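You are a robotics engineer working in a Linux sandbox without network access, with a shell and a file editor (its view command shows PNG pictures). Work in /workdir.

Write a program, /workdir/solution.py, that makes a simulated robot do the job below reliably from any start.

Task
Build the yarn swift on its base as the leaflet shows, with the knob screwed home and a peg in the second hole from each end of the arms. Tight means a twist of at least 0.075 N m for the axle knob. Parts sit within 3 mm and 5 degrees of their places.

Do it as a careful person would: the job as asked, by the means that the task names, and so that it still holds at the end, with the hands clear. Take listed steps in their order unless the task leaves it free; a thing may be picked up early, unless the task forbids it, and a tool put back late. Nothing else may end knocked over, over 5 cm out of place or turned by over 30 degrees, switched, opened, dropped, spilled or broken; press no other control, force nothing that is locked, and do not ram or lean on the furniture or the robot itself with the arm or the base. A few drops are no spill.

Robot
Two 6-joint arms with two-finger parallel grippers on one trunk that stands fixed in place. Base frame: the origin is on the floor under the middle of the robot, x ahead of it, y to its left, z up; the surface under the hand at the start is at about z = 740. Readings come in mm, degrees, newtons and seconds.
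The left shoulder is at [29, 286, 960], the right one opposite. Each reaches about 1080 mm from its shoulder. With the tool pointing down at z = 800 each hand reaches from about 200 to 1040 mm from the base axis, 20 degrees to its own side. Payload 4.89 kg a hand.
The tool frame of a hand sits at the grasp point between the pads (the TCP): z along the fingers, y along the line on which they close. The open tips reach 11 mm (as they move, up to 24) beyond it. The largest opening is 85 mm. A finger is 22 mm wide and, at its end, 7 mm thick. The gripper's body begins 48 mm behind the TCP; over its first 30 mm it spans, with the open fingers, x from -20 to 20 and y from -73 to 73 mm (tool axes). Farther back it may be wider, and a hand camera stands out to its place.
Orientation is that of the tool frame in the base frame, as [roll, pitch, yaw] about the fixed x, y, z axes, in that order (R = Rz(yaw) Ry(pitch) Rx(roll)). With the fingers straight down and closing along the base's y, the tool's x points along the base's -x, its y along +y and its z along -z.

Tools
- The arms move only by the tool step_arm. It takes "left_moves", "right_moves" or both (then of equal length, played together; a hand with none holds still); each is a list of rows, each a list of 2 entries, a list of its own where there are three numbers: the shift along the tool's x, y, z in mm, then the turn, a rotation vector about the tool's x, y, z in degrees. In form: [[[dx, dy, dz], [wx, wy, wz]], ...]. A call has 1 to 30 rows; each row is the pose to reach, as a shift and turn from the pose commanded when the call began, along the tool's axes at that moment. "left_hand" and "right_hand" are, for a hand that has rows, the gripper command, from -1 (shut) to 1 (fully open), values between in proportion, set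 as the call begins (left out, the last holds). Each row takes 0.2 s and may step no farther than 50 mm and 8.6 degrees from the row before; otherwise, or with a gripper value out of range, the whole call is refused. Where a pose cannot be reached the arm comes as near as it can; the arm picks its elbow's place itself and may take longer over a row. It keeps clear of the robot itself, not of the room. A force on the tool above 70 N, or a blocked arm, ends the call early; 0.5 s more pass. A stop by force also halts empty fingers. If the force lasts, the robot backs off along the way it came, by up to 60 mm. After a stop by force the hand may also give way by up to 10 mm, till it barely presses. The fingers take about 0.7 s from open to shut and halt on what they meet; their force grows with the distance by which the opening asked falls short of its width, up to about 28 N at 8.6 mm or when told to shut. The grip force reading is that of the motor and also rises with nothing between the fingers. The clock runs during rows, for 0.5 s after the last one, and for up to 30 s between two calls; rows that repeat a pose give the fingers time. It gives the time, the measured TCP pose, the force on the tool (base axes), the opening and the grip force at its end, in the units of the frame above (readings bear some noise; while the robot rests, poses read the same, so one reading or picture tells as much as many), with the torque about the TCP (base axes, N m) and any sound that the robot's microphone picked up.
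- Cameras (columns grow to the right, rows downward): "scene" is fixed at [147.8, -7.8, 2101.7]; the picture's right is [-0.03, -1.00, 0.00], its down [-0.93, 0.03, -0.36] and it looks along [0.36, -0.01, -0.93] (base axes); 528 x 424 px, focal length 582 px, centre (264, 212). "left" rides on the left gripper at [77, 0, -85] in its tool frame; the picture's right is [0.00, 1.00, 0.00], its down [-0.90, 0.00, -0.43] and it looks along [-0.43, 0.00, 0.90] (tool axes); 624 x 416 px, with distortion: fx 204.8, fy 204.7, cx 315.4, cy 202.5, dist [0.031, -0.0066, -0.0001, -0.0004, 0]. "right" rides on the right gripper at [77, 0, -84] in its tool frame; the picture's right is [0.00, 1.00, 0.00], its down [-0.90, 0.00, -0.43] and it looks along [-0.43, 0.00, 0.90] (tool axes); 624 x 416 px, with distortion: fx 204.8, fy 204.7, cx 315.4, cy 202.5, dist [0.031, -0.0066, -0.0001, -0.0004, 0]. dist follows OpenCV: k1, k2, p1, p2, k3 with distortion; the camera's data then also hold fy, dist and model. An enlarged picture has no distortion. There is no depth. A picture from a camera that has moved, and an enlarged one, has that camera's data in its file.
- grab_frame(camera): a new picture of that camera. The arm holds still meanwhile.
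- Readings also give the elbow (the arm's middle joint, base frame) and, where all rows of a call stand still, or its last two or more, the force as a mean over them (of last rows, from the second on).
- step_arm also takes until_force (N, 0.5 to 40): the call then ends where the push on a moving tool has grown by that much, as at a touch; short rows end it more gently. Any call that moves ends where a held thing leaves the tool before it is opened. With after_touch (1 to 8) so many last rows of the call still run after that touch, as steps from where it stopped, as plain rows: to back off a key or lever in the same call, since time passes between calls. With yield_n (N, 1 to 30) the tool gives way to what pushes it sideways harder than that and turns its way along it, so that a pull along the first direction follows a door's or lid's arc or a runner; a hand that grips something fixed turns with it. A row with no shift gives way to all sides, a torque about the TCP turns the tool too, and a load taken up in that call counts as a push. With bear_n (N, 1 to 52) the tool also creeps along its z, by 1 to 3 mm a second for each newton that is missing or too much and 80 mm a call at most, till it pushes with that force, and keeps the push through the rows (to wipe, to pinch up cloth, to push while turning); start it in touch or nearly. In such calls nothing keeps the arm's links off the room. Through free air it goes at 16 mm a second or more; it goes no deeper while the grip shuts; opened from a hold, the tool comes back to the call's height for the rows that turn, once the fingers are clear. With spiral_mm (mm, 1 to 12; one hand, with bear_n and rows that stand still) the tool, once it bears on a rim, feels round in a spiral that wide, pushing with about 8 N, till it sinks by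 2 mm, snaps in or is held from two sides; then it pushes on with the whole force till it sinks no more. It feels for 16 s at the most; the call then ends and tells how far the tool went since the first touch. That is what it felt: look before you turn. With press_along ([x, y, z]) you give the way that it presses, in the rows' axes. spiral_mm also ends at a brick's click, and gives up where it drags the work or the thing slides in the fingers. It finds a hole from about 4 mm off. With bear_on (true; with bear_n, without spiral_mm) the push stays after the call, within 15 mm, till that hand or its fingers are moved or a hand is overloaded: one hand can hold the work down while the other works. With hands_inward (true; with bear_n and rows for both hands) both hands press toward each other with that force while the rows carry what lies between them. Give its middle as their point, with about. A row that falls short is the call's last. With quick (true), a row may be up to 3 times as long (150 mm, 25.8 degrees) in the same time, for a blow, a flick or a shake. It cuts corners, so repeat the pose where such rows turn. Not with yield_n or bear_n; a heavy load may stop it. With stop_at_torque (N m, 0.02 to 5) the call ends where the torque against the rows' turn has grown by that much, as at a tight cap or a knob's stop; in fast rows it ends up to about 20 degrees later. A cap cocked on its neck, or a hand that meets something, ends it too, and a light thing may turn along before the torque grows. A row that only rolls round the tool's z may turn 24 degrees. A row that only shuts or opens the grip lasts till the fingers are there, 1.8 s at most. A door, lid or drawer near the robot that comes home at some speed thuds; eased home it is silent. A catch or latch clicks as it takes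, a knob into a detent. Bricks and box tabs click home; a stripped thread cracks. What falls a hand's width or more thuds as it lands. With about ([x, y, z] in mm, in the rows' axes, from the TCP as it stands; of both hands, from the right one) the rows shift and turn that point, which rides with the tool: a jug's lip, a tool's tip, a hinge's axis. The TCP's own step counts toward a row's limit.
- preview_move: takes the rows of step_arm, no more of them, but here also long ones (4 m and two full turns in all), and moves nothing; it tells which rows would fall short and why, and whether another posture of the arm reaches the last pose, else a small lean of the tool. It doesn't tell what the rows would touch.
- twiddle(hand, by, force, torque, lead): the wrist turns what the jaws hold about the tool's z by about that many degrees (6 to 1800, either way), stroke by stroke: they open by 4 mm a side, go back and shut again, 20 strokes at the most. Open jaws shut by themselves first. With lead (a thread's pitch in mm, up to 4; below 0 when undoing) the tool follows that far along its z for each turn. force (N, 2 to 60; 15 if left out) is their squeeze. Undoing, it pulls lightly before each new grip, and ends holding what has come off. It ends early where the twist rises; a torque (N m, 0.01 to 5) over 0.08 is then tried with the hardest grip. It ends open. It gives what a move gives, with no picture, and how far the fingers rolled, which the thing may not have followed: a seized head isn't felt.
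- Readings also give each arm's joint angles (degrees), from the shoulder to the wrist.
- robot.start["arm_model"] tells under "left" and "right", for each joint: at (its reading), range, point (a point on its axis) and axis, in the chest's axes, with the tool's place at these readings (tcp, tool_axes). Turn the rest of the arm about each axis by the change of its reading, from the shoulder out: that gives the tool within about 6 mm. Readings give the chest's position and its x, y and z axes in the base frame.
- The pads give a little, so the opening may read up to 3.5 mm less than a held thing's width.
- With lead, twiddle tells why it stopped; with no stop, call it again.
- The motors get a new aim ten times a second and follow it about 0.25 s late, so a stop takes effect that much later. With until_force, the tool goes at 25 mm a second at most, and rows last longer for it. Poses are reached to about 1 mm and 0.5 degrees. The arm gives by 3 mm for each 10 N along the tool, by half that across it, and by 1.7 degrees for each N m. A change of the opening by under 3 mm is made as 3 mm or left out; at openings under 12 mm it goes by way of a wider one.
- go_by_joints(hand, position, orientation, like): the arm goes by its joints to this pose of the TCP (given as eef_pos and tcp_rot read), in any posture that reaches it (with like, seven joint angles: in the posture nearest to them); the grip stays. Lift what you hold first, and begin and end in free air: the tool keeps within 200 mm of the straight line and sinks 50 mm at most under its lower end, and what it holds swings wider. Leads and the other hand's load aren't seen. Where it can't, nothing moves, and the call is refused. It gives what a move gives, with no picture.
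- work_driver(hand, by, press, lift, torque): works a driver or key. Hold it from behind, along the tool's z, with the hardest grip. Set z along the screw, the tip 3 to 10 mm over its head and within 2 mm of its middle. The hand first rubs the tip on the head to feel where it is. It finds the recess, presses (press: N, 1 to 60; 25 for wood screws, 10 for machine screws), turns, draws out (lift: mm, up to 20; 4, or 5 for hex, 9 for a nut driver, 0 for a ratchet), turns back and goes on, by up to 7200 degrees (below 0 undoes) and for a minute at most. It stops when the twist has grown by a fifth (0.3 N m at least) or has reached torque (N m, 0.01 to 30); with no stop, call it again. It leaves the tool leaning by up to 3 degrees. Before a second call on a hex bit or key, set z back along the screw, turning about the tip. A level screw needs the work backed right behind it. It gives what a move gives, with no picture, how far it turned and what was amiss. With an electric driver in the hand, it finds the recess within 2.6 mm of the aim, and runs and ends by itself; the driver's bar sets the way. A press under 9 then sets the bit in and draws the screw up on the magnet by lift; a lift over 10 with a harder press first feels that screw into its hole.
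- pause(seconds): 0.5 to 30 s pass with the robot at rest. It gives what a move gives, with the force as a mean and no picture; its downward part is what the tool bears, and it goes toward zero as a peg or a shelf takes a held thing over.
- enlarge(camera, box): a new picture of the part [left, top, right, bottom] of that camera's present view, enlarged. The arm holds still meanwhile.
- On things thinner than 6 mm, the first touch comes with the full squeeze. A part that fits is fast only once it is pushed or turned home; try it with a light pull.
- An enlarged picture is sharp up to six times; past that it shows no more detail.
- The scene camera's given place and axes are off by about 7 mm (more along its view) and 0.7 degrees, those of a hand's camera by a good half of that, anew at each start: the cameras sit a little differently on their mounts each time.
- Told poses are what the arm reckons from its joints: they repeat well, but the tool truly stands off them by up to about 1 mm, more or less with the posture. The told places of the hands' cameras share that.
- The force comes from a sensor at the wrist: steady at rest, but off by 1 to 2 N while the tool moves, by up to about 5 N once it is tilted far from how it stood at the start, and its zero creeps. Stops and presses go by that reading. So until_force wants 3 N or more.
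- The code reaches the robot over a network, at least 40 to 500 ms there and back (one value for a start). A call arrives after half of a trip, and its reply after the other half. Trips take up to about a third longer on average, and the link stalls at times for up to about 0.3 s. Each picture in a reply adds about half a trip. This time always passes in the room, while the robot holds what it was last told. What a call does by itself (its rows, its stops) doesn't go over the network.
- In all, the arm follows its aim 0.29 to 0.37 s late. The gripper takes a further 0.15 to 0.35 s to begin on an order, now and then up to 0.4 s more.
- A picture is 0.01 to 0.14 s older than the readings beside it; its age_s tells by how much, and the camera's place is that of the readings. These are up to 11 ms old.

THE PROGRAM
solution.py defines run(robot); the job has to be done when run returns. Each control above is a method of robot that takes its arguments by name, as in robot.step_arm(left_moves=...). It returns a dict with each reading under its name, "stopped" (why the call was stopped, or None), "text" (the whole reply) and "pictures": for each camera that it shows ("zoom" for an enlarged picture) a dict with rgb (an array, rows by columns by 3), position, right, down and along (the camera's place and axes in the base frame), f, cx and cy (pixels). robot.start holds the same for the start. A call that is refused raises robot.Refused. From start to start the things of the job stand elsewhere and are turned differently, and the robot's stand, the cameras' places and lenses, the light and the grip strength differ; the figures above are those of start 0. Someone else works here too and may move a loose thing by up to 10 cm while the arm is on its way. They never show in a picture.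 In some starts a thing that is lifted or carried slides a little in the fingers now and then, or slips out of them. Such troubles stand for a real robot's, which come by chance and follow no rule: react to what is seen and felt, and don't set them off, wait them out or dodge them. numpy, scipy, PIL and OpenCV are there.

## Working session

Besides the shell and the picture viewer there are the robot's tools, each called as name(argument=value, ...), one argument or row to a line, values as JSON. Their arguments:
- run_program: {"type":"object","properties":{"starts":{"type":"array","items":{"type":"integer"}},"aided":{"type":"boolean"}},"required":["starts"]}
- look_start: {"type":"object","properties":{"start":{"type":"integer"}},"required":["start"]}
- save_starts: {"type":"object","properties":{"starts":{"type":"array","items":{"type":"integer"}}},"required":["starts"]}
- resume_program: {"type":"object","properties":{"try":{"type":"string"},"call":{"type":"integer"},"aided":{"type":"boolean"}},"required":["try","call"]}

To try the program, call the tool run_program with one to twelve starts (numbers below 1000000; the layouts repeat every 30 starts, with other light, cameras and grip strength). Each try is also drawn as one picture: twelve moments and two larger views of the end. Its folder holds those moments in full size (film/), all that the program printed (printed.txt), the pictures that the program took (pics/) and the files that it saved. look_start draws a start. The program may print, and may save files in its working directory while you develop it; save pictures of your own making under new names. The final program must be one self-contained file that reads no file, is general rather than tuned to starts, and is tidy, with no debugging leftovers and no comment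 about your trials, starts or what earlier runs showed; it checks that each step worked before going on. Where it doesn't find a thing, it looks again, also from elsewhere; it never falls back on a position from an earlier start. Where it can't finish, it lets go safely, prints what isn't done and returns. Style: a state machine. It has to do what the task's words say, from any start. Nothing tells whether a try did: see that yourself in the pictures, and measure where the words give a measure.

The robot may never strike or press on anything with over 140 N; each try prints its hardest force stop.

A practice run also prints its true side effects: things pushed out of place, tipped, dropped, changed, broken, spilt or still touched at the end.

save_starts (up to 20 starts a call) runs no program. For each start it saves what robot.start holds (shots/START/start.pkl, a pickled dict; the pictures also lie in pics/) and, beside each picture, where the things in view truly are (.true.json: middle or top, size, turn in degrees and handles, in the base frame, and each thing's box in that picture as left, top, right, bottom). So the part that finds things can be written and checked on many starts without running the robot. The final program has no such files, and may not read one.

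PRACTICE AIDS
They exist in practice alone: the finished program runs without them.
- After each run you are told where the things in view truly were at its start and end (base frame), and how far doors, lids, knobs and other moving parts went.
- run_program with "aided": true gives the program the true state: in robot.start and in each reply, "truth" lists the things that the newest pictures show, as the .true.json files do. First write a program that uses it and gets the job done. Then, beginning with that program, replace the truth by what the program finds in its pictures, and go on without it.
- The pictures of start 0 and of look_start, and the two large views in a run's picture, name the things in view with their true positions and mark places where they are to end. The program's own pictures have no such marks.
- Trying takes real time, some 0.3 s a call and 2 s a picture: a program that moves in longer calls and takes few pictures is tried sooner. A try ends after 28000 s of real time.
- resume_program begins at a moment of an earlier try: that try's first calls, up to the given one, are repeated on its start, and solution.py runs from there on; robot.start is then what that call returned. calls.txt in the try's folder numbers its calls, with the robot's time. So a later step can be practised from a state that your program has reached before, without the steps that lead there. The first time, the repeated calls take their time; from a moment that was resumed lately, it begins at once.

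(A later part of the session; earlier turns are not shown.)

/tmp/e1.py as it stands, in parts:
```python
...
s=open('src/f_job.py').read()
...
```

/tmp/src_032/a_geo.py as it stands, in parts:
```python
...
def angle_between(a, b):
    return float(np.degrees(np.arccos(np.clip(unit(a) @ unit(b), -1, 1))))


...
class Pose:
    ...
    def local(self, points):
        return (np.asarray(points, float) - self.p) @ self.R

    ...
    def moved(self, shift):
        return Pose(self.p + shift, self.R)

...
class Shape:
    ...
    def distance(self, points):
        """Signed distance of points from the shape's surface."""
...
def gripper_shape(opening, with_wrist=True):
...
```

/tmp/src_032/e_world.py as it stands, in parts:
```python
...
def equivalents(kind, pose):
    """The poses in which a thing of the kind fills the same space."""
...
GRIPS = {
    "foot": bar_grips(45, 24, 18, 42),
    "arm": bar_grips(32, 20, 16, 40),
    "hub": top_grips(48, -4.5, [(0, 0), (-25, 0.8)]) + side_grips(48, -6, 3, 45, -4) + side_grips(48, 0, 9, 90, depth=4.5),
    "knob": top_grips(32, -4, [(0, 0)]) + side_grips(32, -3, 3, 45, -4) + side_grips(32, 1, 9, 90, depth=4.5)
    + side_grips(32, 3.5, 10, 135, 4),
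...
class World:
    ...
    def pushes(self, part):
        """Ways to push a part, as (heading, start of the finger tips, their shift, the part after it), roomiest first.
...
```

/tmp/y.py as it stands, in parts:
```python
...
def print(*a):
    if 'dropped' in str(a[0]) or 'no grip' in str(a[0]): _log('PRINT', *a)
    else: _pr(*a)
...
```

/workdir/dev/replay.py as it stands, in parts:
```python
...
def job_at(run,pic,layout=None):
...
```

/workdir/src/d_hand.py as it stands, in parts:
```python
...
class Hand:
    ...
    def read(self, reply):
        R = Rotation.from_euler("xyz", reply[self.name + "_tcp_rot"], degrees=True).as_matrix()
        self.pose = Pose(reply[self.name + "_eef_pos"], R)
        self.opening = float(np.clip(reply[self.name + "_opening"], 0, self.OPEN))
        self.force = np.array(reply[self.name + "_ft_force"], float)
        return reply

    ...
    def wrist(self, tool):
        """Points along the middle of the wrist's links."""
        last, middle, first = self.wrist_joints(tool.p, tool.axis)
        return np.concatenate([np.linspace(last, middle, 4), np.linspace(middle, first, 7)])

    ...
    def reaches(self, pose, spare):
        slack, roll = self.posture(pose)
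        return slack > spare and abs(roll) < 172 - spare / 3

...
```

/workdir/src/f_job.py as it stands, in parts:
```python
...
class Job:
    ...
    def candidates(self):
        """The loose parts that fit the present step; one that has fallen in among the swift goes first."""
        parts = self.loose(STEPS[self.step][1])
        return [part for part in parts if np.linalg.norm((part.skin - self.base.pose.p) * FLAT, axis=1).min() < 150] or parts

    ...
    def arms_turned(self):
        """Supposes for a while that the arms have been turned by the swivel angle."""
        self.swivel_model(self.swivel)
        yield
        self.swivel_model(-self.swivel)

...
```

```bash
cd /workdir; cat src/e_world.py
```

```text
# ---------------------------------------------------------------- the table and what is on it

COUNTS = {"foot": 1, "arm": 2, "hub": 1, "knob": 1, "peg": 4, "rest": 4, "arm tray": 1, "fittings tray": 1}
TRAY_LOADS = {"arm tray": ("arm",), "fittings tray": ("hub", "knob", "peg", "rest")}
TRAY_FLOOR, RACK, DRAW_HEIGHT = 8.0, 28.0, 14.0
BARS = ("base", "foot", "arm")
ARM_MIDDLE = lap_bar(44, 32, 20, 33, 1, [(0, 4.5, 1)])


@functools.lru_cache(64)
def placed_skin(shape, pose):
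    skin = pose(shape.skin)
    return skin, skin.min(axis=0), skin.max(axis=0)


class Thing:
    def __init__(self, kind, pose):
        self.kind, self.shape, self.pose = kind, SHAPES[kind], pose
        self.inspected = False

    @property
    def skin(self):
        return placed_skin(self.shape, self.pose)[0]


def overlap(a, b):
    """How deep two things reach into each other."""
    return -min(a.shape.distance(a.pose.local(b.skin)).min(), b.shape.distance(b.pose.local(a.skin)).min())


def equivalents(kind, pose):
    """The poses in which a thing of the kind fills the same space."""
    if kind in BARS:
        return [pose, Pose(pose.p, pose.R @ turn(Z, 180))]
    axes = [pose.axis] + [-pose.axis] * (kind in ("hub", "rest"))
    level = turn(Z, bearing(pose.axis))
    return [Pose(pose.p, swing(Z, axis) @ level @ turn(Z, yaw)) for axis in axes if axis[2] > -0.7 or len(axes) == 1
            for yaw in range(0, 360, 15)]


def levelled(pose):
    """The pose with its steepest axis made plumb."""
    axis = pose.R[:, np.abs(pose.R[2]).argmax()]
    return Pose(pose.p, swing(axis, Z * np.sign(axis[2])) @ pose.R)


def tipped(thing):
    """A thing's supposed pose, that pose tipped a little to each side, and for a fallen peg end for end."""
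    pose = thing.pose
    along = unit(pose.R[:, 0] * FLAT) if thing.kind in BARS else heading(bearing(pose.axis))
    tips = ((along, 14), (np.cross(Z, along), 3)) if thing.kind in BARS else ((along, 20), (np.cross(Z, along), 20))
    poses = [pose] + [Pose(pose.p, turn(axis, side * angle) @ pose.R) for axis, angle in tips for side in (-1, 1)]
    if thing.kind == "peg" and pose.axis[2] < 0.9:
        poses += [pose @ Pose(z * Z, R) for z in (-15, 0, 15) for R in (UPRIGHT, OVERTURNED)]
    return poses


def fit_resting(views, kind, guess, reach, others=()):
    """Fits a thing that rests somewhere: level, unless the views speak for a tilt."""
    shape = SHAPES[kind]
    fit = fit_pose(views, shape, guess, [reach] * 3 + [8, 8, 6], reach, others)
    if angle_between(fit.pose.R[2], levelled(fit.pose).R[2]) < 9:
        level = fit_pose(views, shape, levelled(fit.pose), [3, 3, 3, 0.2, 0.2, 3], 2.5, others)
        fit = level if level.score > fit.score - 0.025 else fit
    return fit


def fit_thing(views, kind, guess, reach, others=()):
    """Fits a resting thing; an arm or a knob is tried either way up. Only an arm's middle tells which way
    its notch opens, and a knob's plain top fits its underside fairly well too."""
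    if "tray" in kind:
        # The two edges of a rim are easily taken for each other.
        spread = [reach, reach, 2, 0.2, 0.2, 3]
        first = fit_pose(views, SHAPES[kind], guess, spread, 2 * reach, others).pose
        fits = [fit_pose(views, SHAPES[kind], first @ Pose(6 * way), spread, 3, others) for way in (0 * X, X, -X, Y, -Y)]
        return max(fits, key=lambda fit: fit.score)
    if kind not in ("arm", "knob"):
        return fit_resting(views, kind, guess, reach, others)
    fits = [fit_resting(views, kind, pose, reach, others) for pose in (guess, guess @ Pose(R=OVERTURNED))]
    if kind == "knob":
        return max(fits, key=lambda fit: fit.score - 0.04 * fit.pose.axis[2])
    return max(fits, key=lambda fit: fit.score + fit_pose(views, ARM_MIDDLE, fit.pose, [0.2] * 6, 1.0, others).score)


class Grip:
    """A way to hold a part: the tool's pose in the part's frame, the part's width and how much it is disliked."""

    def __init__(self, tool, width, cost=0.0):
        self.tool, self.width, self.cost = tool, width, cost
        self.from_top = tool.axis[2] < -0.5


def tip_grip(point, width, cost, tilt, edge, face=UPRIGHT, depth=0.0):
    """The grip that has the point between the finger tips, by edge off their middle and by depth behind their end."""
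    R = tool_down(0, tilt)
    return Grip(Pose(R=face.T) @ Pose(np.array(point) - R @ [edge, 0, finger_reach(width) - depth], R), width, cost)


def bar_grips(width, height, depth, offset):
    """On any face, beside the middle, so that the axle passes the palm; best with the bore on the camera's side."""
    return [tip_grip([side * x, 0, high / 2 - depth + shallow + abs(tilt) / 12], wide,
                     (x - offset) / 20 + (side < 0) * 0.6 + abs(tilt) / 25 + shallow / 2, tilt, -6 * np.sign(tilt), face)
            for face, wide, high in ((UPRIGHT, width, height), (OVERTURNED, width, height), (ON_SIDE, height, width))
            for side in (1, -1) for x in (offset, offset + 15, offset + 35) for tilt, shallow in ((0, 0), (-20, 0), (20, 0), (0, 7))]


def top_grips(width, z, tilts):
    """For a round part that stands: from above down to the height z, with any of the (tilt, cost)."""
    return [tip_grip([0, 0, z + abs(tilt) / 12], width, cost, tilt, -6 * np.sign(tilt)) for tilt, cost in tilts]


def side_grips(width, z, cost, tilt, edge=0.0, depth=0.0):
    """For a round part that lies on its side: from either side, at an angle of tilt to its axis."""
    return [tip_grip([0, 0, z], width, cost, side * tilt, side * edge, depth=depth) for side in (-1, 1)]


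GRIPS = {
    "foot": bar_grips(45, 24, 18, 42),
    "arm": bar_grips(32, 20, 16, 40),
    "hub": top_grips(48, -4.5, [(0, 0), (-25, 0.8)]) + side_grips(48, -6, 3, 45, -4) + side_grips(48, 0, 9, 90, depth=4.5),
    "knob": top_grips(32, -4, [(0, 0)]) + side_grips(32, -3, 3, 45, -4) + side_grips(32, 1, 9, 90, depth=4.5)
    + side_grips(32, 3.5, 10, 135, 4),
    "peg": top_grips(14, 30, [(0, 0), (-20, 0.6), (-35, 1.0), (-48, 1.4)]) + side_grips(14, 30, 3, 45, 4)
    + [grip for z in (30, 0, -15, 15, -32, 45) for grip in side_grips(14, z, 5, 90, depth=4.5)]
    + side_grips(8, -50, 6, 90, depth=4.5) + side_grips(14, 30, 9, 135, 4),
    "rest": top_grips(38, -4, [(30, 0), (-30, 0.3), (42, 0.6), (-42, 0.9)]) + side_grips(38, -3, 3, 45, -4)
    + side_grips(38, 0, 9, 90, depth=4.5),
}


class World:
    """The things found so far, and the room that they leave to the hands."""

    def __init__(self):
        self.things, self.table, self.pushed_from = [], TABLE, []

    def of_kind(self, kind):
        return [thing for thing in self.things if thing.kind == kind]

    def near(self, point, *but):
        """Shapes and poses of the things that may hide something at the point."""
        return [(t.shape, t.pose) for t in self.things if t not in but and (norm(t.pose.p - point) < 330 or t.kind == "leaflet")]

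    def gap(self, points, but=(), girth=0.0):
        """The least room around balls at the points. The table and the trays may be passed closer than other things."""
        least = 4 * (points[:, 2].min() - girth - self.table)
        for thing in self.things:
            if thing not in but:
                _, low, high = placed_skin(thing.shape, thing.pose)
                close = ((points > low - girth - 30) & (points < high + girth + 30)).all(axis=1)
                if close.any():
                    distance = thing.shape.distance(thing.pose.local(points[close])).min() - girth
                    least = min(least, distance * 4 if "tray" in thing.kind else distance - 6 * (thing.kind == "leaflet"))
        return least

    def bars(self, but):
        return [thing for thing in self.things if thing.kind in BARS and thing is not but]

    def in_sight(self, part, eye):
        """The share of a part that no bar hides from the eye."""
        points = part.skin[::1 + len(part.skin) // 150]
        hidden = [bar.shape.hides(bar.pose.local(eye), bar.pose.local(points), -1.0) for bar in self.bars(part)]
        return 1 - float(np.any(hidden, axis=0).mean())

    def way_out(self, hand, tool, grip, part):
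        """The least level shift by which the hand draws a part clear of the bars that hang over it, or None."""
        bars = [bar for bar in self.bars(part) if bar.kind != "base"]
        above = np.concatenate([part.skin + rise * Z for rise in (35, 50, 65, 80)])
        moving = np.concatenate([part.skin, tool(gripper_shape(round(grip.width)).skin)]) + DRAW_HEIGHT * Z
        for shift in [0 * X] + [far * heading(angle) for far in (30, 60, 90) for angle in range(0, 360, 20)]:
            if all(bar.shape.distance(bar.pose.local(above + shift)).min() > 7 for bar in bars):
                if not shift.any() or hand.reaches(tool.moved(shift + 60 * Z), 5) and all(
                        self.gap(moving + share * shift, [part]) > 1.5 for share in np.linspace(1, 0.15, 6)):
                    return shift
        return None

    def room(self, hand, tool, opening=0):
        """The least room around the hand, its wrist and its load with the tool at a pose, and the fingers that open at least."""
        points = tool(gripper_shape(round(max(hand.opening, opening))).skin)
        if hand.load:
            points = np.concatenate([points, (tool @ hand.hold)(hand.load.shape.skin)])
        return min(self.gap(points, [hand.load]), self.gap(hand.wrist(tool), [hand.load], hand.GIRTH))

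    def stand(self, hand, poses, grip, part, rise=60.0, margin=14.0, play=1.5):
        """For a part at any of the poses: the best place for the tool, as (cost, tool, opening around the part).
        The arm must reach it, and the place that much higher, with a margin; the hand must have that much play."""
        ranked = []
        for pose in poses:
            tool = pose @ grip.tool
            lean = angle_between(tool.axis, -Z)
            if lean < 66 - 0.7 * margin and hand.reaches(tool, margin) and hand.reaches(tool.moved(rise * Z), margin):
                slack, roll = hand.posture(tool.moved(rise * Z))
                ranked.append(((roll / 160) ** 2 + lean / 60 + max(0, 50 - slack) / 30, tool))
        best = (np.inf, None, None)
        for cost, tool in sorted(ranked, key=lambda option: option[0]):
            for spare, penalty in ((18, 0), (9, 0.8)):
                if cost + penalty < best[0]:
                    opening = min(round(grip.width + spare), 85) if grip.width else 0
                    points = np.concatenate([tool(gripper_shape(opening).skin), tool(gripper_shape(round(grip.width)).skin),
                                             tool.moved(-40 * tool.axis)(gripper_shape(opening).skin),
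                                             tool.moved(-45 * tool.axis + 30 * Z)(gripper_shape(opening).skin)])
                    gap = min(self.gap(points, [part]), self.gap(hand.wrist(tool), [part], hand.GIRTH))
                    total = cost + penalty + max(0, 9 - gap) / 4
                    if gap > play and total < best[0]:
                        best = (total, tool, opening)
        return best

    def pick(self, hand, grip, part):
        """The best way to take a part where it lies, as (cost, tool, opening around the part, way out)."""
        cost, tool, opening = self.stand(hand, equivalents(part.kind, part.pose), grip, part)
        shift = tool and self.way_out(hand, tool, grip, part)
        return (np.inf, None, None, None) if shift is None else (cost + norm(shift) / 40, tool, opening, shift)

    def fingertips(self, hand, thing, point, yaws, tilt=0.0):
        """The best place for the tool with its shut finger tips at a point on or beside the thing, or None."""
        poses = [Pose(point, turn(Z, yaw)) for yaw in yaws]
        return self.stand(hand, poses, tip_grip([0, 0, 0], 0, 0, tilt, -11 * np.sign(tilt)), thing, 45)[1]

    def pushes(self, part):
        """Ways to push a part, as (heading, start of the finger tips, their shift, the part after it), roomiest first.
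        A round part is pushed through its middle; a long one slantwise at an end, which swings that end out.
        No push is tried twice, and none drives the part against a bar."""
        pose, skin = part.pose, part.skin
        ways = [(angle, 0, 0) for angle in range(0, 360, 30)]
        if part.kind in (*BARS, "peg"):
            along = bearing(pose.axis if part.kind == "peg" else pose.R[:, 0])
            ways = [(along + end, side * veer, side * aside) for end in (0, 180) for side in (-1, 1) for veer, aside in ((50, 20), (28, -9))]
        pushes = []
        for (angle, veer, aside), height in itertools.product(ways, (5.5, 13.5)):
            lever, shift = heading(angle) * ((skin - pose.p) @ heading(angle)).min(), 46 * heading(angle + veer)
            spin = 0.75 * np.cross(lever, shift) / (lever @ lever)
            after = Thing(part.kind, Pose(pose.p + shift - np.cross(spin, lever), turn(spin, np.degrees(1)) @ pose.R))
            start = (pose.p + lever - 19 * heading(angle + aside)) * FLAT + (skin[:, 2].min() + height) * Z
            repeated = any(norm((start - earlier)[:2]) < 4 for earlier in self.pushed_from)
            if start[2] < skin[:, 2].max() - 5 and not repeated and all(overlap(after, bar) < 5 for bar in self.bars(part)):
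                pushes.append((angle, start, shift, after))
        return sorted(pushes, key=lambda push: -self.gap(push[3].skin + 5 * Z, [part]))

    def push(self, hands, part, loose):
        """A (hand, tool, start, shift, the part after it) by which the finger tips push a part to where it can be taken,
        or None. Other loose parts may be pushed along."""
        fallback = None
        for tilt, (angle, start, shift, after), hand in itertools.product((0, -35), self.pushes(part), hands):
            tool = self.fingertips(hand, part, start, angle + np.arange(0, 360, 90), tilt)
            if tool and hand.reaches(tool.moved(shift + 45 * Z), 5) and all(
                    self.gap(tool.moved(share * shift)(gripper_shape(0).skin), loose) > 2 for share in (1, 0.7, 0.35)):
                fallback = fallback or (hand, tool, start, shift, after)
                if any(self.stand(hand, equivalents(part.kind, after.pose), grip, part)[1] for grip in GRIPS[part.kind]):
                    return hand, tool, start, shift, after
        return fallback

    def free_spots(self, part, lie, near):
        """Poses in which the part could be laid down between the trays' far ends and off their rims, nearest first."""
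        trays = [thing for thing in self.things if "tray" in thing.kind]
        corners = np.concatenate([thing.skin for thing in trays + self.of_kind("base")])
        low, high = corners.min(axis=0), corners.max(axis=0)
        height = self.table - (part.shape.skin @ lie.T)[:, 2].min()
        places = [np.array([x, y, height]) for x in np.arange(low[0], high[0], 35) for y in np.arange(low[1], high[1], 35)]
        for place in sorted(places, key=lambda place: norm(place - near)):
            for yaw in (0,) if lie is UPRIGHT and part.kind not in BARS else (0, 90, 180, 270):
                pose = Pose(place, turn(Z, yaw) @ lie)
                skin = pose(part.shape.skin)
                rims = np.array([(np.abs(tray.pose.local(skin)) - tray.shape.boxes[0][1])[:, :2].max(axis=1) for tray in trays])
                floor = TRAY_FLOOR * (rims < 0).any()
                if (skin.min(axis=0) > low)[:2].all() and (np.abs(rims) > 24).all():
                    if self.gap(np.concatenate([skin + (floor + rise) * Z for rise in (10, 50, 90)]), [part]) > 27:
                        yield pose.moved(floor * Z)

    def detect(self, views, kind, lies, floor):
        """Things of the kind that the views show on a floor of that height over the table, as (quality, thing)."""
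        poses = [pose for view in views for pose in guesses(view, kind, lies, self.table + floor, COUNTS[kind] + 2)]
        if kind == "peg":
            poses += standing_pegs(views, [UPRIGHT], self.table + max(floor, RACK), 8)
            poses += standing_pegs(views, ASKEW, self.table + floor, 5) if floor >= RACK else []
        if kind == "fittings tray":
            poses += [pose @ Pose(R=turn(Z, 180)) for pose in poses]
        found = []
        for n, guess in enumerate(poses):
            if any(norm(guess.p - pose.p) < 4 and norm(turn_of(guess.R @ pose.R.T)) < 4 for pose in poses[:n]):
                continue
            others = self.near(guess.p)
            fit = fit_thing(views, kind, guess, 5, others)
            colour = colour_match(views, kind, fit.pose, others)
            quality = fit.score * (1 + colour) / 2
            if quality > 0.33 and colour > 0.35 and fit.points > 30:
                thing = Thing(kind, fit.pose)
                found.append((quality + self.load_share(thing), thing))
        return found

    def find_leaflet(self, views, behind):
        """Takes in the leaflet, which faces the robot from near that point, so that the hands keep off it."""
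        fits = [fit_pose(views, SHAPES["leaflet"], guess, [12, 12, 0.3, 0.2, 0.2, 4], 8) for view in views
                for guess in guesses(view, "leaflet", [(turn(Z, -35) @ LEANING, 70)], self.table - 3, 12)
                if norm(guess.p - behind) < 150]
        fit = max(fits, key=lambda fit: fit.score ** 2 * fit.points, default=None)
        if fit and fit.score > 0.5:
            self.things.append(Thing("leaflet", fit.pose))

    def load_share(self, tray):
        """For a tray: the share of the parts that belong on it that lie on it or, as pegs, stand in its rack."""
        feet = [part.pose(-39 * Z) if part.kind == "peg" else part.pose.p * FLAT + tray.pose.p * Z
                for part in self.things if part.kind in TRAY_LOADS.get(tray.kind, ())]
        return float(np.mean(tray.shape.distance(tray.pose.local(feet)) < 6)) if feet else 0.0

    def allows(self, thing):
        """Whether a thing can be where it is supposed: held up, and in the way of no other."""
        rivals = [other for other in self.things if "tray" in other.kind or "tray" not in thing.kind]
        lowest = thing.skin[:, 2].min() - self.table
        held_up = -5 < lowest < 18 or lowest > 0 and any(overlap(thing, other) > -6 for other in rivals)
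        return held_up and not any(self.clash(thing, other) for other in rivals)

    @staticmethod
    def clash(a, b):
        kinds = {a.kind, b.kind}
        if a.kind == b.kind and norm((a.pose.p - b.pose.p) * (FLAT if a.kind == "peg" else 1)) < 12:
            return True
        if b.kind == "base" and norm((a.pose.p - b.pose.p)[:2]) < 4:
            return a.kind == "foot" and abs(wrap(a.pose.yaw - b.pose.yaw, 180)) < 20 and a.pose.p[2] < b.pose.p[2] + 12
        if "peg" in kinds and kinds & {"arm", "rest", "fittings tray"} and min(abs(a.pose.axis[2]), abs(b.pose.axis[2])) > 0.8:
            return False
        return overlap(a, b) > (2.5 if "tray" in a.kind else 4.5)

    def missing(self):
        return [kind for kind, count in COUNTS.items() if "tray" not in kind and len(self.of_kind(kind)) < count]

    def take_stock(self, view_sets):
        """Looks through sets of views for the things as they are laid out, and takes in the best of each kind."""
        for kind, count in COUNTS.items():
            found = [item for views in view_sets for item in self.detect(views, kind, USUAL_LIES[kind], 6 * ("tray" not in kind))]
            for _, thing in sorted(found, key=lambda item: -item[0]):
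                if len(self.of_kind(kind)) < count and self.allows(thing):
                    self.things.append(thing)

    def suspects(self, views, kind):
        """Where the views suggest a thing of the kind, however it lies and on whatever, best first."""
        found = [item for floor in (4, RACK, 79) for item in self.detect(views, kind, USUAL_LIES[kind] + FALLEN_LIES[kind], floor)]
        things = [thing for _, thing in sorted(found, key=lambda item: -item[0]) if self.allows(thing)]
        return [thing for n, thing in enumerate(things) if all(norm(thing.pose.p - other.pose.p) > 3 for other in things[:n])]
```

```bash
cd /workdir; grep -n "def gripper_shape" -A32 src/a_geo.py; grep -n '"leaflet"' src/a_geo.py; cat > /tmp/r.py <<'E'
for f in ('vis','scene','replay'): exec(open('dev/%s.py'%f).read())
J=job_at('036_start300',119); W=J.world
for t in W.things: print(t.kind,ps(t.pose))
print(J.step)
part=J.candidates()[0]; print(ps(part.pose))
t0=time.time()
hand=J.hands[1]
for sw in (0,15,-15,30,-30,45,-45):
    J.swivel=sw
    with J.arms_turned():
        rows=[]
        for hand in J.hands:
          for gi,grip in enumerate(GRIPS['peg']):
            for pose in equivalents('peg',part.pose):
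                tool=pose@grip.tool; lean=angle_between(tool.axis,-Z)
                if lean<56 and hand.reaches(tool,14) and hand.reaches(tool.moved(60*Z),14):
                    opening=round(grip.width+9)
                    pts=np.concatenate([tool(gripper_shape(opening).skin), tool(gripper_shape(round(grip.width)).skin),tool.moved(-40 * tool.axis)(gripper_shape(opening).skin),tool.moved(-45 * tool.axis + 30 * Z)(gripper_shape(opening).skin)])
                    g={}
                    for t in W.things:
                        if t is part or 'tray' in t.kind: continue
                        k=t.kind; g[k]=min(g.get(k,99),t.shape.distance(t.pose.local(pts)).min()-6*(k=='leaflet')); 
                        g['w'+k]=min(g.get('w'+k,99),t.shape.distance(t.pose.local(hand.wrist(tool))).min()-hand.GIRTH-6*(k=='leaflet'))
                    g['table']=4*(pts[:,2].min()-W.table)
                    rows.append((round(min(g.values()),1),hand.name,gi,np.round(tool.axis,2),{k:round(v,1) for k,v in g.items() if v<6}))
        rows.sort(key=lambda r:-r[0])
        print('swivel',sw)
        for r in rows[:3]: print('   ',*r)
print(time.time()-t0)
print([(round(a),s,sh) for a,s,sh,af in W.pushes(part)])
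E
python /tmp/r.py 2>&1 | sed 's/np.float64//g' | cut -c1-700
```

```text
267:def gripper_shape(opening, with_wrist=True):
268-    half, tip = opening / 2, finger_reach(opening)
269-    shape = Shape()
270-    for s in (-1, 1):
271-        for x, y0, y1, z0, z1 in ((11, half, half + 7, tip - 6, tip), (11, half, half + 13, tip - 38, tip - 6),
272-                                  (14, half + 2, half + 31, tip - 54, tip - 38), (19.5, 6, half + 14, -76, tip - 43),
273-                                  (14, 30, max(half + 31, 62), -95, tip - 54)):
274-            shape.box([-x, min(s * y0, s * y1), z0], [x, max(s * y0, s * y1), z1])
275-    shape.box([-20, -40, -102], [20, 40, -48])
276-    if with_wrist:
277-        shape.box([-55, -18, -119], [-31, 18, -83]).box([30, -25, -120], [98, 25, -82]).cylinder(40, -200, -102)
278-    return shape
279-
280-
281-def fittings_tray_shape():
282-    shape = tray_shape(310).box([95, -90, 0], [135, 90, 20])
283-    for s in (-1, 1):
284-        shape.line([115 + 20 * s, -90, 20], [115 + 20 * s, 90, 20], Z, Z)
285-        shape.line([95, 90 * s, 20], [135, 90 * s, 20], Z, Z)
286-    return shape
287-
288-
289-def leaflet_shape():
290-    """The sheet leans back; only its lower edge and corners are looked for."""
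291-    shape = Shape().box([0, -210, -6], [300, 210, 0])
292-    shape.line([0, -210, 0], [0, 210, 0], Z, Z)
293-    for s in (-1, 1):
294-        shape.line([0, 210 * s, 0], [30, 210 * s, 0], Z, Z, pitch=2)
295-    return shape
296-
297-
298-ARM_HOLES = (70, 100, 130, 160)
299-SHAPES = {
309:    "leaflet": leaflet_shape(),
base [652.75 -48.79 751.39] yaw 90.11 ax [-0.01 -0.04]
leaflet [ 850.01 -123.    740.22] yaw 2.43 ax [-49.56  -2.55]
foot [652.74 -48.83 751.72] yaw -179.72 ax [ 0. -0.]
arm [652.74 -48.83 808.72] yaw -134.47 ax [-0.  0.]
arm [652.74 -48.83 808.72] yaw 135.38 ax [-0.  0.]
hub [652.74 -48.83 781.22] yaw 87.15 ax [0. 0.]
knob [652.74 -48.83 829.72] yaw 91.60 ax [-0.  0.]
peg [743.81  43.94 857.72] yaw 0.38 ax [0.02 0.05]
peg [560.21  42.49 857.72] yaw 0.02 ax [0.04 0.04]
peg [ 745.27 -140.14  857.72] yaw -0.03 ax [ 0.04 -0.  ]
rest [ 604.39 -314.04  755.15] yaw 0.02 ax [-0.01  0.  ]
rest [ 594.45 -413.61  754.97] yaw -0.00 ax [-0.01  0.01]
rest [ 659.29 -331.04  754.57] yaw -0.03 ax [-0.01 -0.  ]
rest [ 662.51 -410.89  754.68] yaw 0.01 ax [-0.01  0.01]
arm tray [647.39 281.46 749.11] yaw 4.48 ax [ 0.   -0.09]
fittings tray [ 620.41 -372.55  748.34] yaw 2.25 ax [-0.13 -0.07]
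peg [ 826.04 -120.63  747.18] yaw -72.49 ax [-17.22  54.65]
8
[ 826.04 -120.63  747.18] yaw -72.49 ax [-17.22  54.65]
swivel 0
    -2.4 left 16 [ 0. -0. -1.] {'leaflet': (-2.4), 'foot': (4.9)}
    -2.4 left 17 [ 0. -0. -1.] {'leaflet': (-2.4), 'foot': (4.9)}
    -2.4 right 16 [ 0. -0. -1.] {'leaflet': (-2.4), 'foot': (4.9)}
swivel 15
    -6.9 right 14 [ 0.25  0.08 -0.97] {'leaflet': (-6.8), 'arm': (-6.9), 'peg': (-4.7), 'table': (-4.2)}
    -6.9 right 15 [ 0.25  0.08 -0.97] {'leaflet': (-6.8), 'arm': (-6.9), 'peg': (-5.1), 'table': (-4.2)}
    -8.2 left 16 [ 0. -0. -1.] {'leaflet': (-2.4), 'foot': (4.9), 'arm': (-8.2), 'peg': (-0.9)}
swivel -15
    -2.4 left 16 [ 0. -0. -1.] {'leaflet': (-2.4), 'foot': (4.9)}
    -2.4 left 17 [ 0. -0. -1.] {'leaflet': (-2.4), 'foot': (4.9), 'peg': (0.1)}
    -2.4 right 16 [ 0. -0. -1.] {'leaflet': (-2.4), 'foot': (4.9)}
swivel 30
    -4.2 right 10 [ 0.25  0.08 -0.97] {'leaflet': (-3.1), 'peg': (4.4), 'table': (-4.2)}
    -4.2 right 11 [ 0.25  0.08 -0.97] {'leaflet': (-3.1), 'peg': (-4.0), 'table': (-4.2)}
    -5.4 left 8 [ 0.25  0.08 -0.97] {'leaflet': (0.2), 'arm': (-5.4), 'peg': (-5.4), 'table': (-4.3)}
swivel -30
    -2.4 left 16 [ 0. -0. -1.] {'leaflet': (-2.4), 'foot': (4.9)}
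    -2.4 right 16 [ 0. -0. -1.] {'leaflet': (-2.4), 'foot': (4.9)}
    -4.3 left 6 [ 0.25  0.08 -0.97] {'table': (-4.3)}
swivel 45
    -4.2 right 10 [ 0.25  0.08 -0.97] {'leaflet': (-3.1), 'table': (-4.2)}
    -4.3 left 7 [ 0.25  0.08 -0.97] {'arm': (5.0), 'peg': (-4.1), 'table': (-4.3)}
    -4.3 left 8 [ 0.25  0.08 -0.97] {'leaflet': (0.2), 'table': (-4.3)}
swivel -45
    -4.3 left 8 [ 0.25  0.08 -0.97] {'leaflet': (0.2), 'table': (-4.3)}
    -4.3 left 12 [ 0.25  0.08 -0.97] {'leaflet': (3.4), 'peg': (5.6), 'table': (-4.3)}
    -4.4 left 7 [ 0.25  0.08 -0.97] {'arm': (5.3), 'peg': (-4.4), 'table': (-4.3)}
59.75852680206299
[(107, array([ 845.39, -191.88,  745.65]), array([-32.81,  32.24,   0.  ])), (107, array([ 854.15, -188.17,  745.65]), array([-42.5 ,  17.61,   0.  ])), (287, array([806.4 , -48.43, 745.65]), array([ 32.81, -32.24,   0.  ])), (107, array([ 851.06, -190.1 ,  745.65]), array([ 8.39, 45.23,  0.  ])), (287, array([810.04, -48.24, 745.65]), array([-24.72, -38.79,   0.  ])), (287, array([797.64, -52.15, 745.65]), array([ 42.5 , -17.61,   0.  ])), (107, array([ 841.75, -192.07,  745.65]), array([24.72, 38.79,  0.  ])), (287, array([800.73, -50.22, 745.65]), array([ -8.39, -45.23,   0.  ]))]
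```

```bash
cd /workdir; F(){ grep -v -E "refit (arm|base)" | sed -E 's/\[0\.[0-9, .]+\] \[/[/' | cut -c1-215; }; echo 283; awk '/== yarn rest 2 choose/{f=1} f' runs/036_start283/log.txt | F | head -26; echo 310; grep calibrate runs/036_start310/log.txt | cut -c1-200; awk '/== hub choose/{f=1} f' runs/036_start310/log.txt | sed -E 's/\[0\.[0-9, .]+\] \[/[/' | cut -c1-215 | head -38; awk '/== yarn rest 2 grasp/{f=1} f' runs/036_start310/log.txt | F | head -30
```

```text
283
[349 812s] == yarn rest 2 choose left pic 113
[350 820s] == yarn rest 2 inspect right pic 113
[354 826s]   refit rest True s0.78 n374 [ 741.03 -262.63  755.03] y1.3 ax[ 0. -0.] d [ 0.79 -0.08 -1.14] T[-1.  -0.6  0. ] y-86.0 t0
[354 826s]   plan right rest [ 741.03 -262.63  755.03] y1.3 ax[ 0. -0.] grip 3
[354 826s] == yarn rest 2 grasp right pic 115
[356 831s]   refit rest True s0.77 n160  [ 738.09 -262.26  754.2 ] y1.3 ax[ 0.5 -0.1] d [-2.95  0.37 -0.83] T[-3.9 -0.3 -0.8] y-86.0 t0
[357 834s]   . step_arm {'until_force': 7} [729.5, -262.6, 775.2] F [-0.5, -0.2, -1.1] T [0.03, -0.17, 0.02] op 56.4  
[359 837s] PRINT yarn rest 2: the fingers shut to 33 mm on a part of 38 mm
[359 837s] == yarn rest 2 recover right pic 116
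[363 844s] == yarn rest 2 remeasure right pic 116
[367 850s] == yarn rest 2 choose right pic 118
[367 850s] == yarn rest 2 inspect right pic 118
[371 864s]   refit rest True s0.78 n374 [ 805.77 -246.07  754.89] y-1.1 ax[-0.  0.] d [ 0.69 -0.03 -0.78] T[-1.2 -0.1 -0.1] y85.0 t0
[371 864s]   plan right rest [ 805.77 -246.07  754.89] y-1.1 ax[-0.  0.] grip 3
[371 864s] == yarn rest 2 grasp right pic 120
[373 869s]   refit rest True s0.79 n157  [ 803.56 -246.62  754.06] y-1.1 ax[0.4 0.1] d [-2.21 -0.55 -0.83] T[-3.4 -0.6 -0.9] y85.0 t0
[374 872s]   . step_arm {'until_force': 7} [794.9, -248.9, 774.5] F [-0.4, 0.4, -1.1] T [-0.02, -0.17, -0.04] op 55.5  
[378 878s]   hold s0.82/0.82 [ 6.67  0.2  23.64] d [-0.05 -0.05  0.05] alt [-0.6   0.12  2.09] [-0.07 -0.34  0.05] T[-1.9 -0.1 -1.9] y85.0 t0
[378 878s] == yarn rest 2 align right pic 122
[382 883s]   refit peg True s0.82 n230  [892.17   6.89 855.94] y-8.5 ax[0.2 0.1] d [ 0.8  -0.38 -0.58] T[-0.8 -0.1 -2.1] y-56.0 t0
[384 885s]   hold s0.80/0.81 [ 6.57  0.36 23.83] d [-0.1   0.16  0.18] [-0.05 -0.01  0.05] alt [-1.23 -0.12  1.8 ] [-0.02 -0.36  0.03] T[-3.  -1.2 -1.3] y102.0 t0
[385 888s]   settle x1 goal [882.98   1.07 945.57] miss [-0.08 -0.07 -0.07] [ 0.05 -0.04  0.04] slack/roll [135.01 -11.21]
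[385 888s] == yarn rest 2 insert right pic 125
[386 894s]   . step_arm {'until_force': 5} [882.6, 0.9, 841.1] F [0.2, -0.6, 0.8] T [0.15, -0.17, 0.02] op 36.9  
[386 894s] == yarn rest 2 release right pic 125
[389 898s] == yarn rest 2 check right pic 125
310
[18 34s]   calibrate True [0.67, 0.65] [801.03   2.55 751.71] y90.2 ax[ 0.1 -0. ] [ 1.39 -1.64 -1.76] [-0.51  0.49 -0.17] cast [-0.03 -0.  ]
[38 76s]   calibrate True [0.69, 0.69] [801.44  -0.29 751.71] y89.9 ax[ 0. -0.] [-0.18  0.64 -6.98] [-0.17 -0.39 -0.26] cast [-0.03  0.02]
[74 165s] == hub choose left pic 26
[75 172s] == hub inspect right pic 26
[79 178s]   refit hub True s0.81 n430 [ 671.33 -253.69  765.55] y2.1 ax[0.1 0. ] d [ 0.43 -0.34 -1.18] T[-0.7 -0.7  0.6] y-93.0 t0
[79 178s]   plan right hub [ 671.33 -253.69  765.55] y2.1 ax[0.1 0. ] grip 0
[79 178s] == hub grasp right pic 28
[81 183s]   refit hub False s0.09 n218  [ 671.45 -256.2   765.56] y2.1 ax[0.1 0. ] d [ 0.12 -2.52  0.01] T[-21.6  62.8   0.6] y-95.0 t0
[81 183s] == hub inspect right pic 29
[85 187s]   refit hub False s0.07 n409 [ 673.92 -255.76  766.63] y1.5 ax[20.1  3.7] d [ 2.6  -2.07  1.08] T[-19.1  63.2   1.6] y-95.0 t0
[85 187s] == hub search right pic 31
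[89 192s]   suspects hub [ 692.26 -319.88  766.63] y-2.6 ax[ 0.1 -0. ]; [774.61  28.07 795.78] y7.6 ax[54.5  6. ] TRUTH [([693.0, -319.0, 765.0], -95.0, 0)]
[93 199s]   refit hub True s0.70 n439 [ 692.05 -319.99  766.03] y-8.1 ax[0.1 0. ] d [-0.21 -0.11 -0.6 ] T[-1. -1.  1.] y-95.0 t0
[97 204s]   refit hub True s0.80 n430 [ 692.47 -319.81  765.58] y-9.4 ax[ 0. -0.] d [ 0.42  0.18 -0.45] T[-0.5 -0.8  0.6] y-95.0 t0
[97 204s] == hub choose right pic 37
[97 204s] == hub inspect right pic 37
[101 210s]   refit hub True s0.80 n430 [ 692.44 -319.92  765.88] y-11.9 ax[ 0.1 -0. ] d [-0.03 -0.11  0.29] T[-0.6 -0.9  0.9] y-95.0 t0
[101 210s]   plan right hub [ 692.44 -319.92  765.88] y-11.9 ax[ 0.1 -0. ] grip 0
[101 210s] == hub grasp right pic 39
[103 215s]   refit hub True s0.79 n218  [ 692.43 -319.47  765.62] y-11.9 ax[ 0.1 -0.1] d [-0.01  0.45 -0.26] T[-0.6 -0.5  0.6] y-95.0 t0
[104 218s]   . step_arm {'until_force': 7} [692.8, -319.3, 782.4] F [0.0, 1.2, -0.3] T [-0.19, -0.01, 0.01] op 66.1  
[108 224s]   hold s0.79/0.80 [ 0.09 -0.76 16.7 ] d [ 0.04 -0.76 -0.02] [-0.03 -0.1  -0.  ] alt [ 0.07 -0.76 -0.08] [-0.05 -0.16  0.  ] T[-0.9 -0.6  0.6] y-95.0 t0
[108 224s] == hub align right pic 41
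[112 232s]   refit base True s0.69 n605  [802.04  -0.54 751.85] y90.0 ax[-0.1 -0.1] d [ 0.64 -3.09  0.47] T[ 0.  -0.5 -0.1] y-90.0 t0
[114 234s]   hold s0.40/0.80 [-0.44 -0.72 23.38] d [-0.53  0.04  6.67] [-0.2  -0.11  0.02] alt [-0.53  0.04  6.67] [-0.2  -0.11  0.02] T[-0.8 -1.1 -0.4] y-24.0 t0
[116 238s]   settle x2 goal [801.31  -0.11 876.6 ] miss [ 0.09 -0.19 -0.3 ] [-0.21 -0.14  0.31] slack/roll [58.97 -0.28]
[116 238s] == hub insert right pic 44
[117 242s]   . step_arm {'until_force': 5} [801.5, -0.2, 809.4] F [1.2, 0.0, 0.5] T [-0.01, 0.14, 0.01] op 46.5 stopped in row 20 (right hand): the force on the tool change 
[118 248s]   . step_arm {'bear_n': 4, 'press_along': [0.0, 0.0017453283658983225, 0.9999984769132875]} [801.2, 0.1, 809.4] F [1.6, 0.9, 3.6] T [-0.17, -0.04, 0.02] op 46.5  
[119 249s]   . step_arm {'until_force': 5} [801.1, 0.2, 809.3] F [0.1, 0.7, 0.5] T [-0.16, -0.02, 0.01] op 46.5 stopped in row 2 (right hand): the force on the tool changed 
[120 255s]   . step_arm {'bear_n': 4, 'press_along': [0.0017453283658983084, 1.224606353822377e-16, 0.9999984769132875]} [801.7, -0.1, 809.3] F [0.7, 0.9, 2.8] T [-0.22, -0.14, 0.01] op 46.5  
[121 256s]   . step_arm {'until_force': 5} [801.5, -0.1, 809.3] F [-0.2, 1.3, 0.2] T [-0.21, -0.06, 0.01] op 46.5 stopped in row 3 (right hand): the force on the tool changed 
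[122 262s]   . step_arm {'bear_n': 4, 'press_along': [0.0, 1.224646799147353e-16, 0.9999999999999998]} [800.6, 0.2, 809.5] F [1.8, 2.6, 3.7] T [-0.14, -0.05, 0.05] op 46.5  
[123 263s]   . step_arm {'until_force': 5} [800.5, 0.1, 809.5] F [1.0, 1.7, 1.0] T [-0.21, 0.08, 0.01] op 46.5 stopped in row 3 (right hand): the force on the tool changed 
[123 263s] PRINT hub: the part catches 5 mm over its seat
[123 263s] == hub recover right pic 44
[125 270s] == hub align right pic 44
[129 274s]   refit base True s0.69 n600  [801.01  -0.93 751.84] y90.1 ax[-0. -0.] d [-1.02 -0.39 -0.01] T[ 0.  -0.9 -0.2] y-90.0 t0
[131 276s]   hold s0.64/0.79 [-0.51 -0.72 27.87] d [-0.07 -0.01  4.49] [-0.15  0.12 -0.  ] alt [-0.07 -0.01  4.49] [-0.15  0.12 -0.  ] T[-0.5 -0.7 -0.3] y-24.0 t0
[134 282s]   settle x3 goal [800.2   -0.45 881.09] miss [ 0.   -0.05 -0.09] [ 0.14  0.23 -0.19] slack/roll [58.85  0.15]
[379 882s] == yarn rest 2 grasp right pic 125
[381 891s]   refit rest True s0.64 n158  [ 740.86 -267.78  755.24] y-1.8 ax[ 0.1 -0. ] d [-2.41 -0.22 -0.44] T[-2.1 -0.8  0.2] y-93.0 t0
[382 894s]   . step_arm {'until_force': 7} [732.3, -267.3, 776.1] F [-1.6, -0.1, -0.2] T [-0.02, -0.14, -0.01] op 56.8  
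[386 900s]   hold s0.81/0.82 [ 6.34 -0.69 22.63] d [-0.42 -0.69 -0.58] [-0.08  0.1   0.08] alt [-0.13 -0.72 -1.01] [-0.12  0.27  0.13] T[-0.2 -0.9 -0.5] y-94.0 t0
[386 900s] == yarn rest 2 align right pic 127
[390 906s]   refit peg True s0.82 n230  [891.74 -93.4  857.8 ] y8.3 ax[-0.1 -0.1] d [-0.78  0.12  0.08] T[-1.3 -0.4 -0.2] y-79.0 t0
[392 908s]   hold s0.64/0.77 [-3.36 -0.75 16.91] d [-9.7  -0.06 -5.72] [-0.03  1.3   0.03] alt [-9.7  -0.06 -5.72] [-0.03  1.3   0.03] T[ 3.3  0.2 10.2] y-74.0 t0
[393 910s]   settle x1 goal [877.87 -96.89 934.6 ] miss [ 0.03 -0.11  1.4 ] [ 0.27  0.04 -0.3 ] slack/roll [184.28  -3.07]
[393 910s] == yarn rest 2 insert right pic 130
[394 912s]   . step_arm {'until_force': 5} [878.1, -97.4, 934.3] F [-1.2, -0.3, 1.2] T [0.01, -0.02, -0.05] op 38.1 stopped in row 4 (right hand): the force on the tool changed 
[395 918s]   . step_arm {'bear_n': 4, 'press_along': [0.6953884207152142, -0.003468723740391044, 0.7186257108473183]} [877.7, -96.4, 931.9] F [-1.1, -1.4, 3.8] T [0.16, -0.19, 0.03] op 38.1  
[396 920s]   . step_arm {'until_force': 5} [877.9, -96.1, 926.2] F [-1.3, -0.9, 3.4] T [0.09, -0.13, -0.01] op 38.1 stopped in row 5 (right hand): the force on the tool changed 
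[397 925s]   . step_arm {'bear_n': 4, 'press_along': [0.6890734098423127, 0.0015092213606095531, 0.7246899737813219]} [878.3, -97.0, 925.9] F [-0.9, -0.5, 3.6] T [0.05, -0.14, -0.04] op 38.1  
[398 926s]   . step_arm {'until_force': 5} [878.5, -97.3, 926.0] F [-0.4, -0.7, 3.6] T [0.03, -0.02, -0.01] op 38.1 stopped in row 3 (right hand): the force on the tool changed 
[399 932s]   . step_arm {'bear_n': 4, 'press_along': [0.686551135036628, 0.0015352983816837617, 0.7270799005878225]} [877.4, -96.6, 926.2] F [-1.1, -0.2, 3.5] T [-0.01, -0.09, -0.07] op 38.1  
[400 934s]   . step_arm {'until_force': 5} [877.6, -96.7, 925.9] F [-1.4, -0.5, 3.6] T [0.02, -0.13, -0.05] op 38.1 stopped in row 3 (right hand): the force on the tool changed 
[401 939s]   . step_arm {'bear_n': 4, 'press_along': [0.6903409956287013, 0.0027806445432145047, 0.7234788025715047]} [877.4, -96.6, 925.7] F [-1.4, 0.0, 4.0] T [-0.02, -0.19, -0.11] op 38.1  
[402 941s]   . step_arm {'until_force': 5} [877.7, -97.0, 925.5] F [-1.2, -0.6, 4.4] T [0.02, -0.08, -0.05] op 38.1 stopped in row 3 (right hand): the force on the tool changed 
[402 941s] PRINT yarn rest 2: the part catches 90 mm over its seat
[402 941s] == yarn rest 2 recover right pic 130
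[404 945s] == yarn rest 2 align right pic 130
[404 945s] == yarn rest 2 set_down right pic 130
[406 980s]   . step_arm {'until_force': 4} [717.3, -252.1, 785.2] F [-1.6, -0.5, 1.9] T [0.0, -0.01, -0.04] op 38.1 stopped in row 4 (right hand): the force on the tool changed 
[409 985s] == yarn rest 2 choose right pic 130
[409 985s] == yarn rest 2 inspect right pic 130
[413 992s]   refit rest True s0.73 n376 [ 740.06 -245.9   755.3 ] y25.2 ax[-0. -0.] d [  9.08   2.88 -19.92] T[-0.9 -0.9  0.3] y-75.0 t0
[413 992s]   plan right rest [ 740.06 -245.9   755.3 ] y25.2 ax[-0. -0.] grip 3
[413 992s] == yarn rest 2 grasp right pic 132
[415 996s]   refit rest True s0.73 n157  [ 739.85 -246.23  755.08] y25.2 ax[ 0. -0.] d [-0.22 -0.33 -0.23] T[-1.2 -1.2  0.1] y-75.0 t0
[416 1000s]   . step_arm {'until_force': 7} [729.4, -245.6, 775.3] F [-1.6, -0.8, 0.0] T [0.06, -0.13, 0.07] op 56.8  
```

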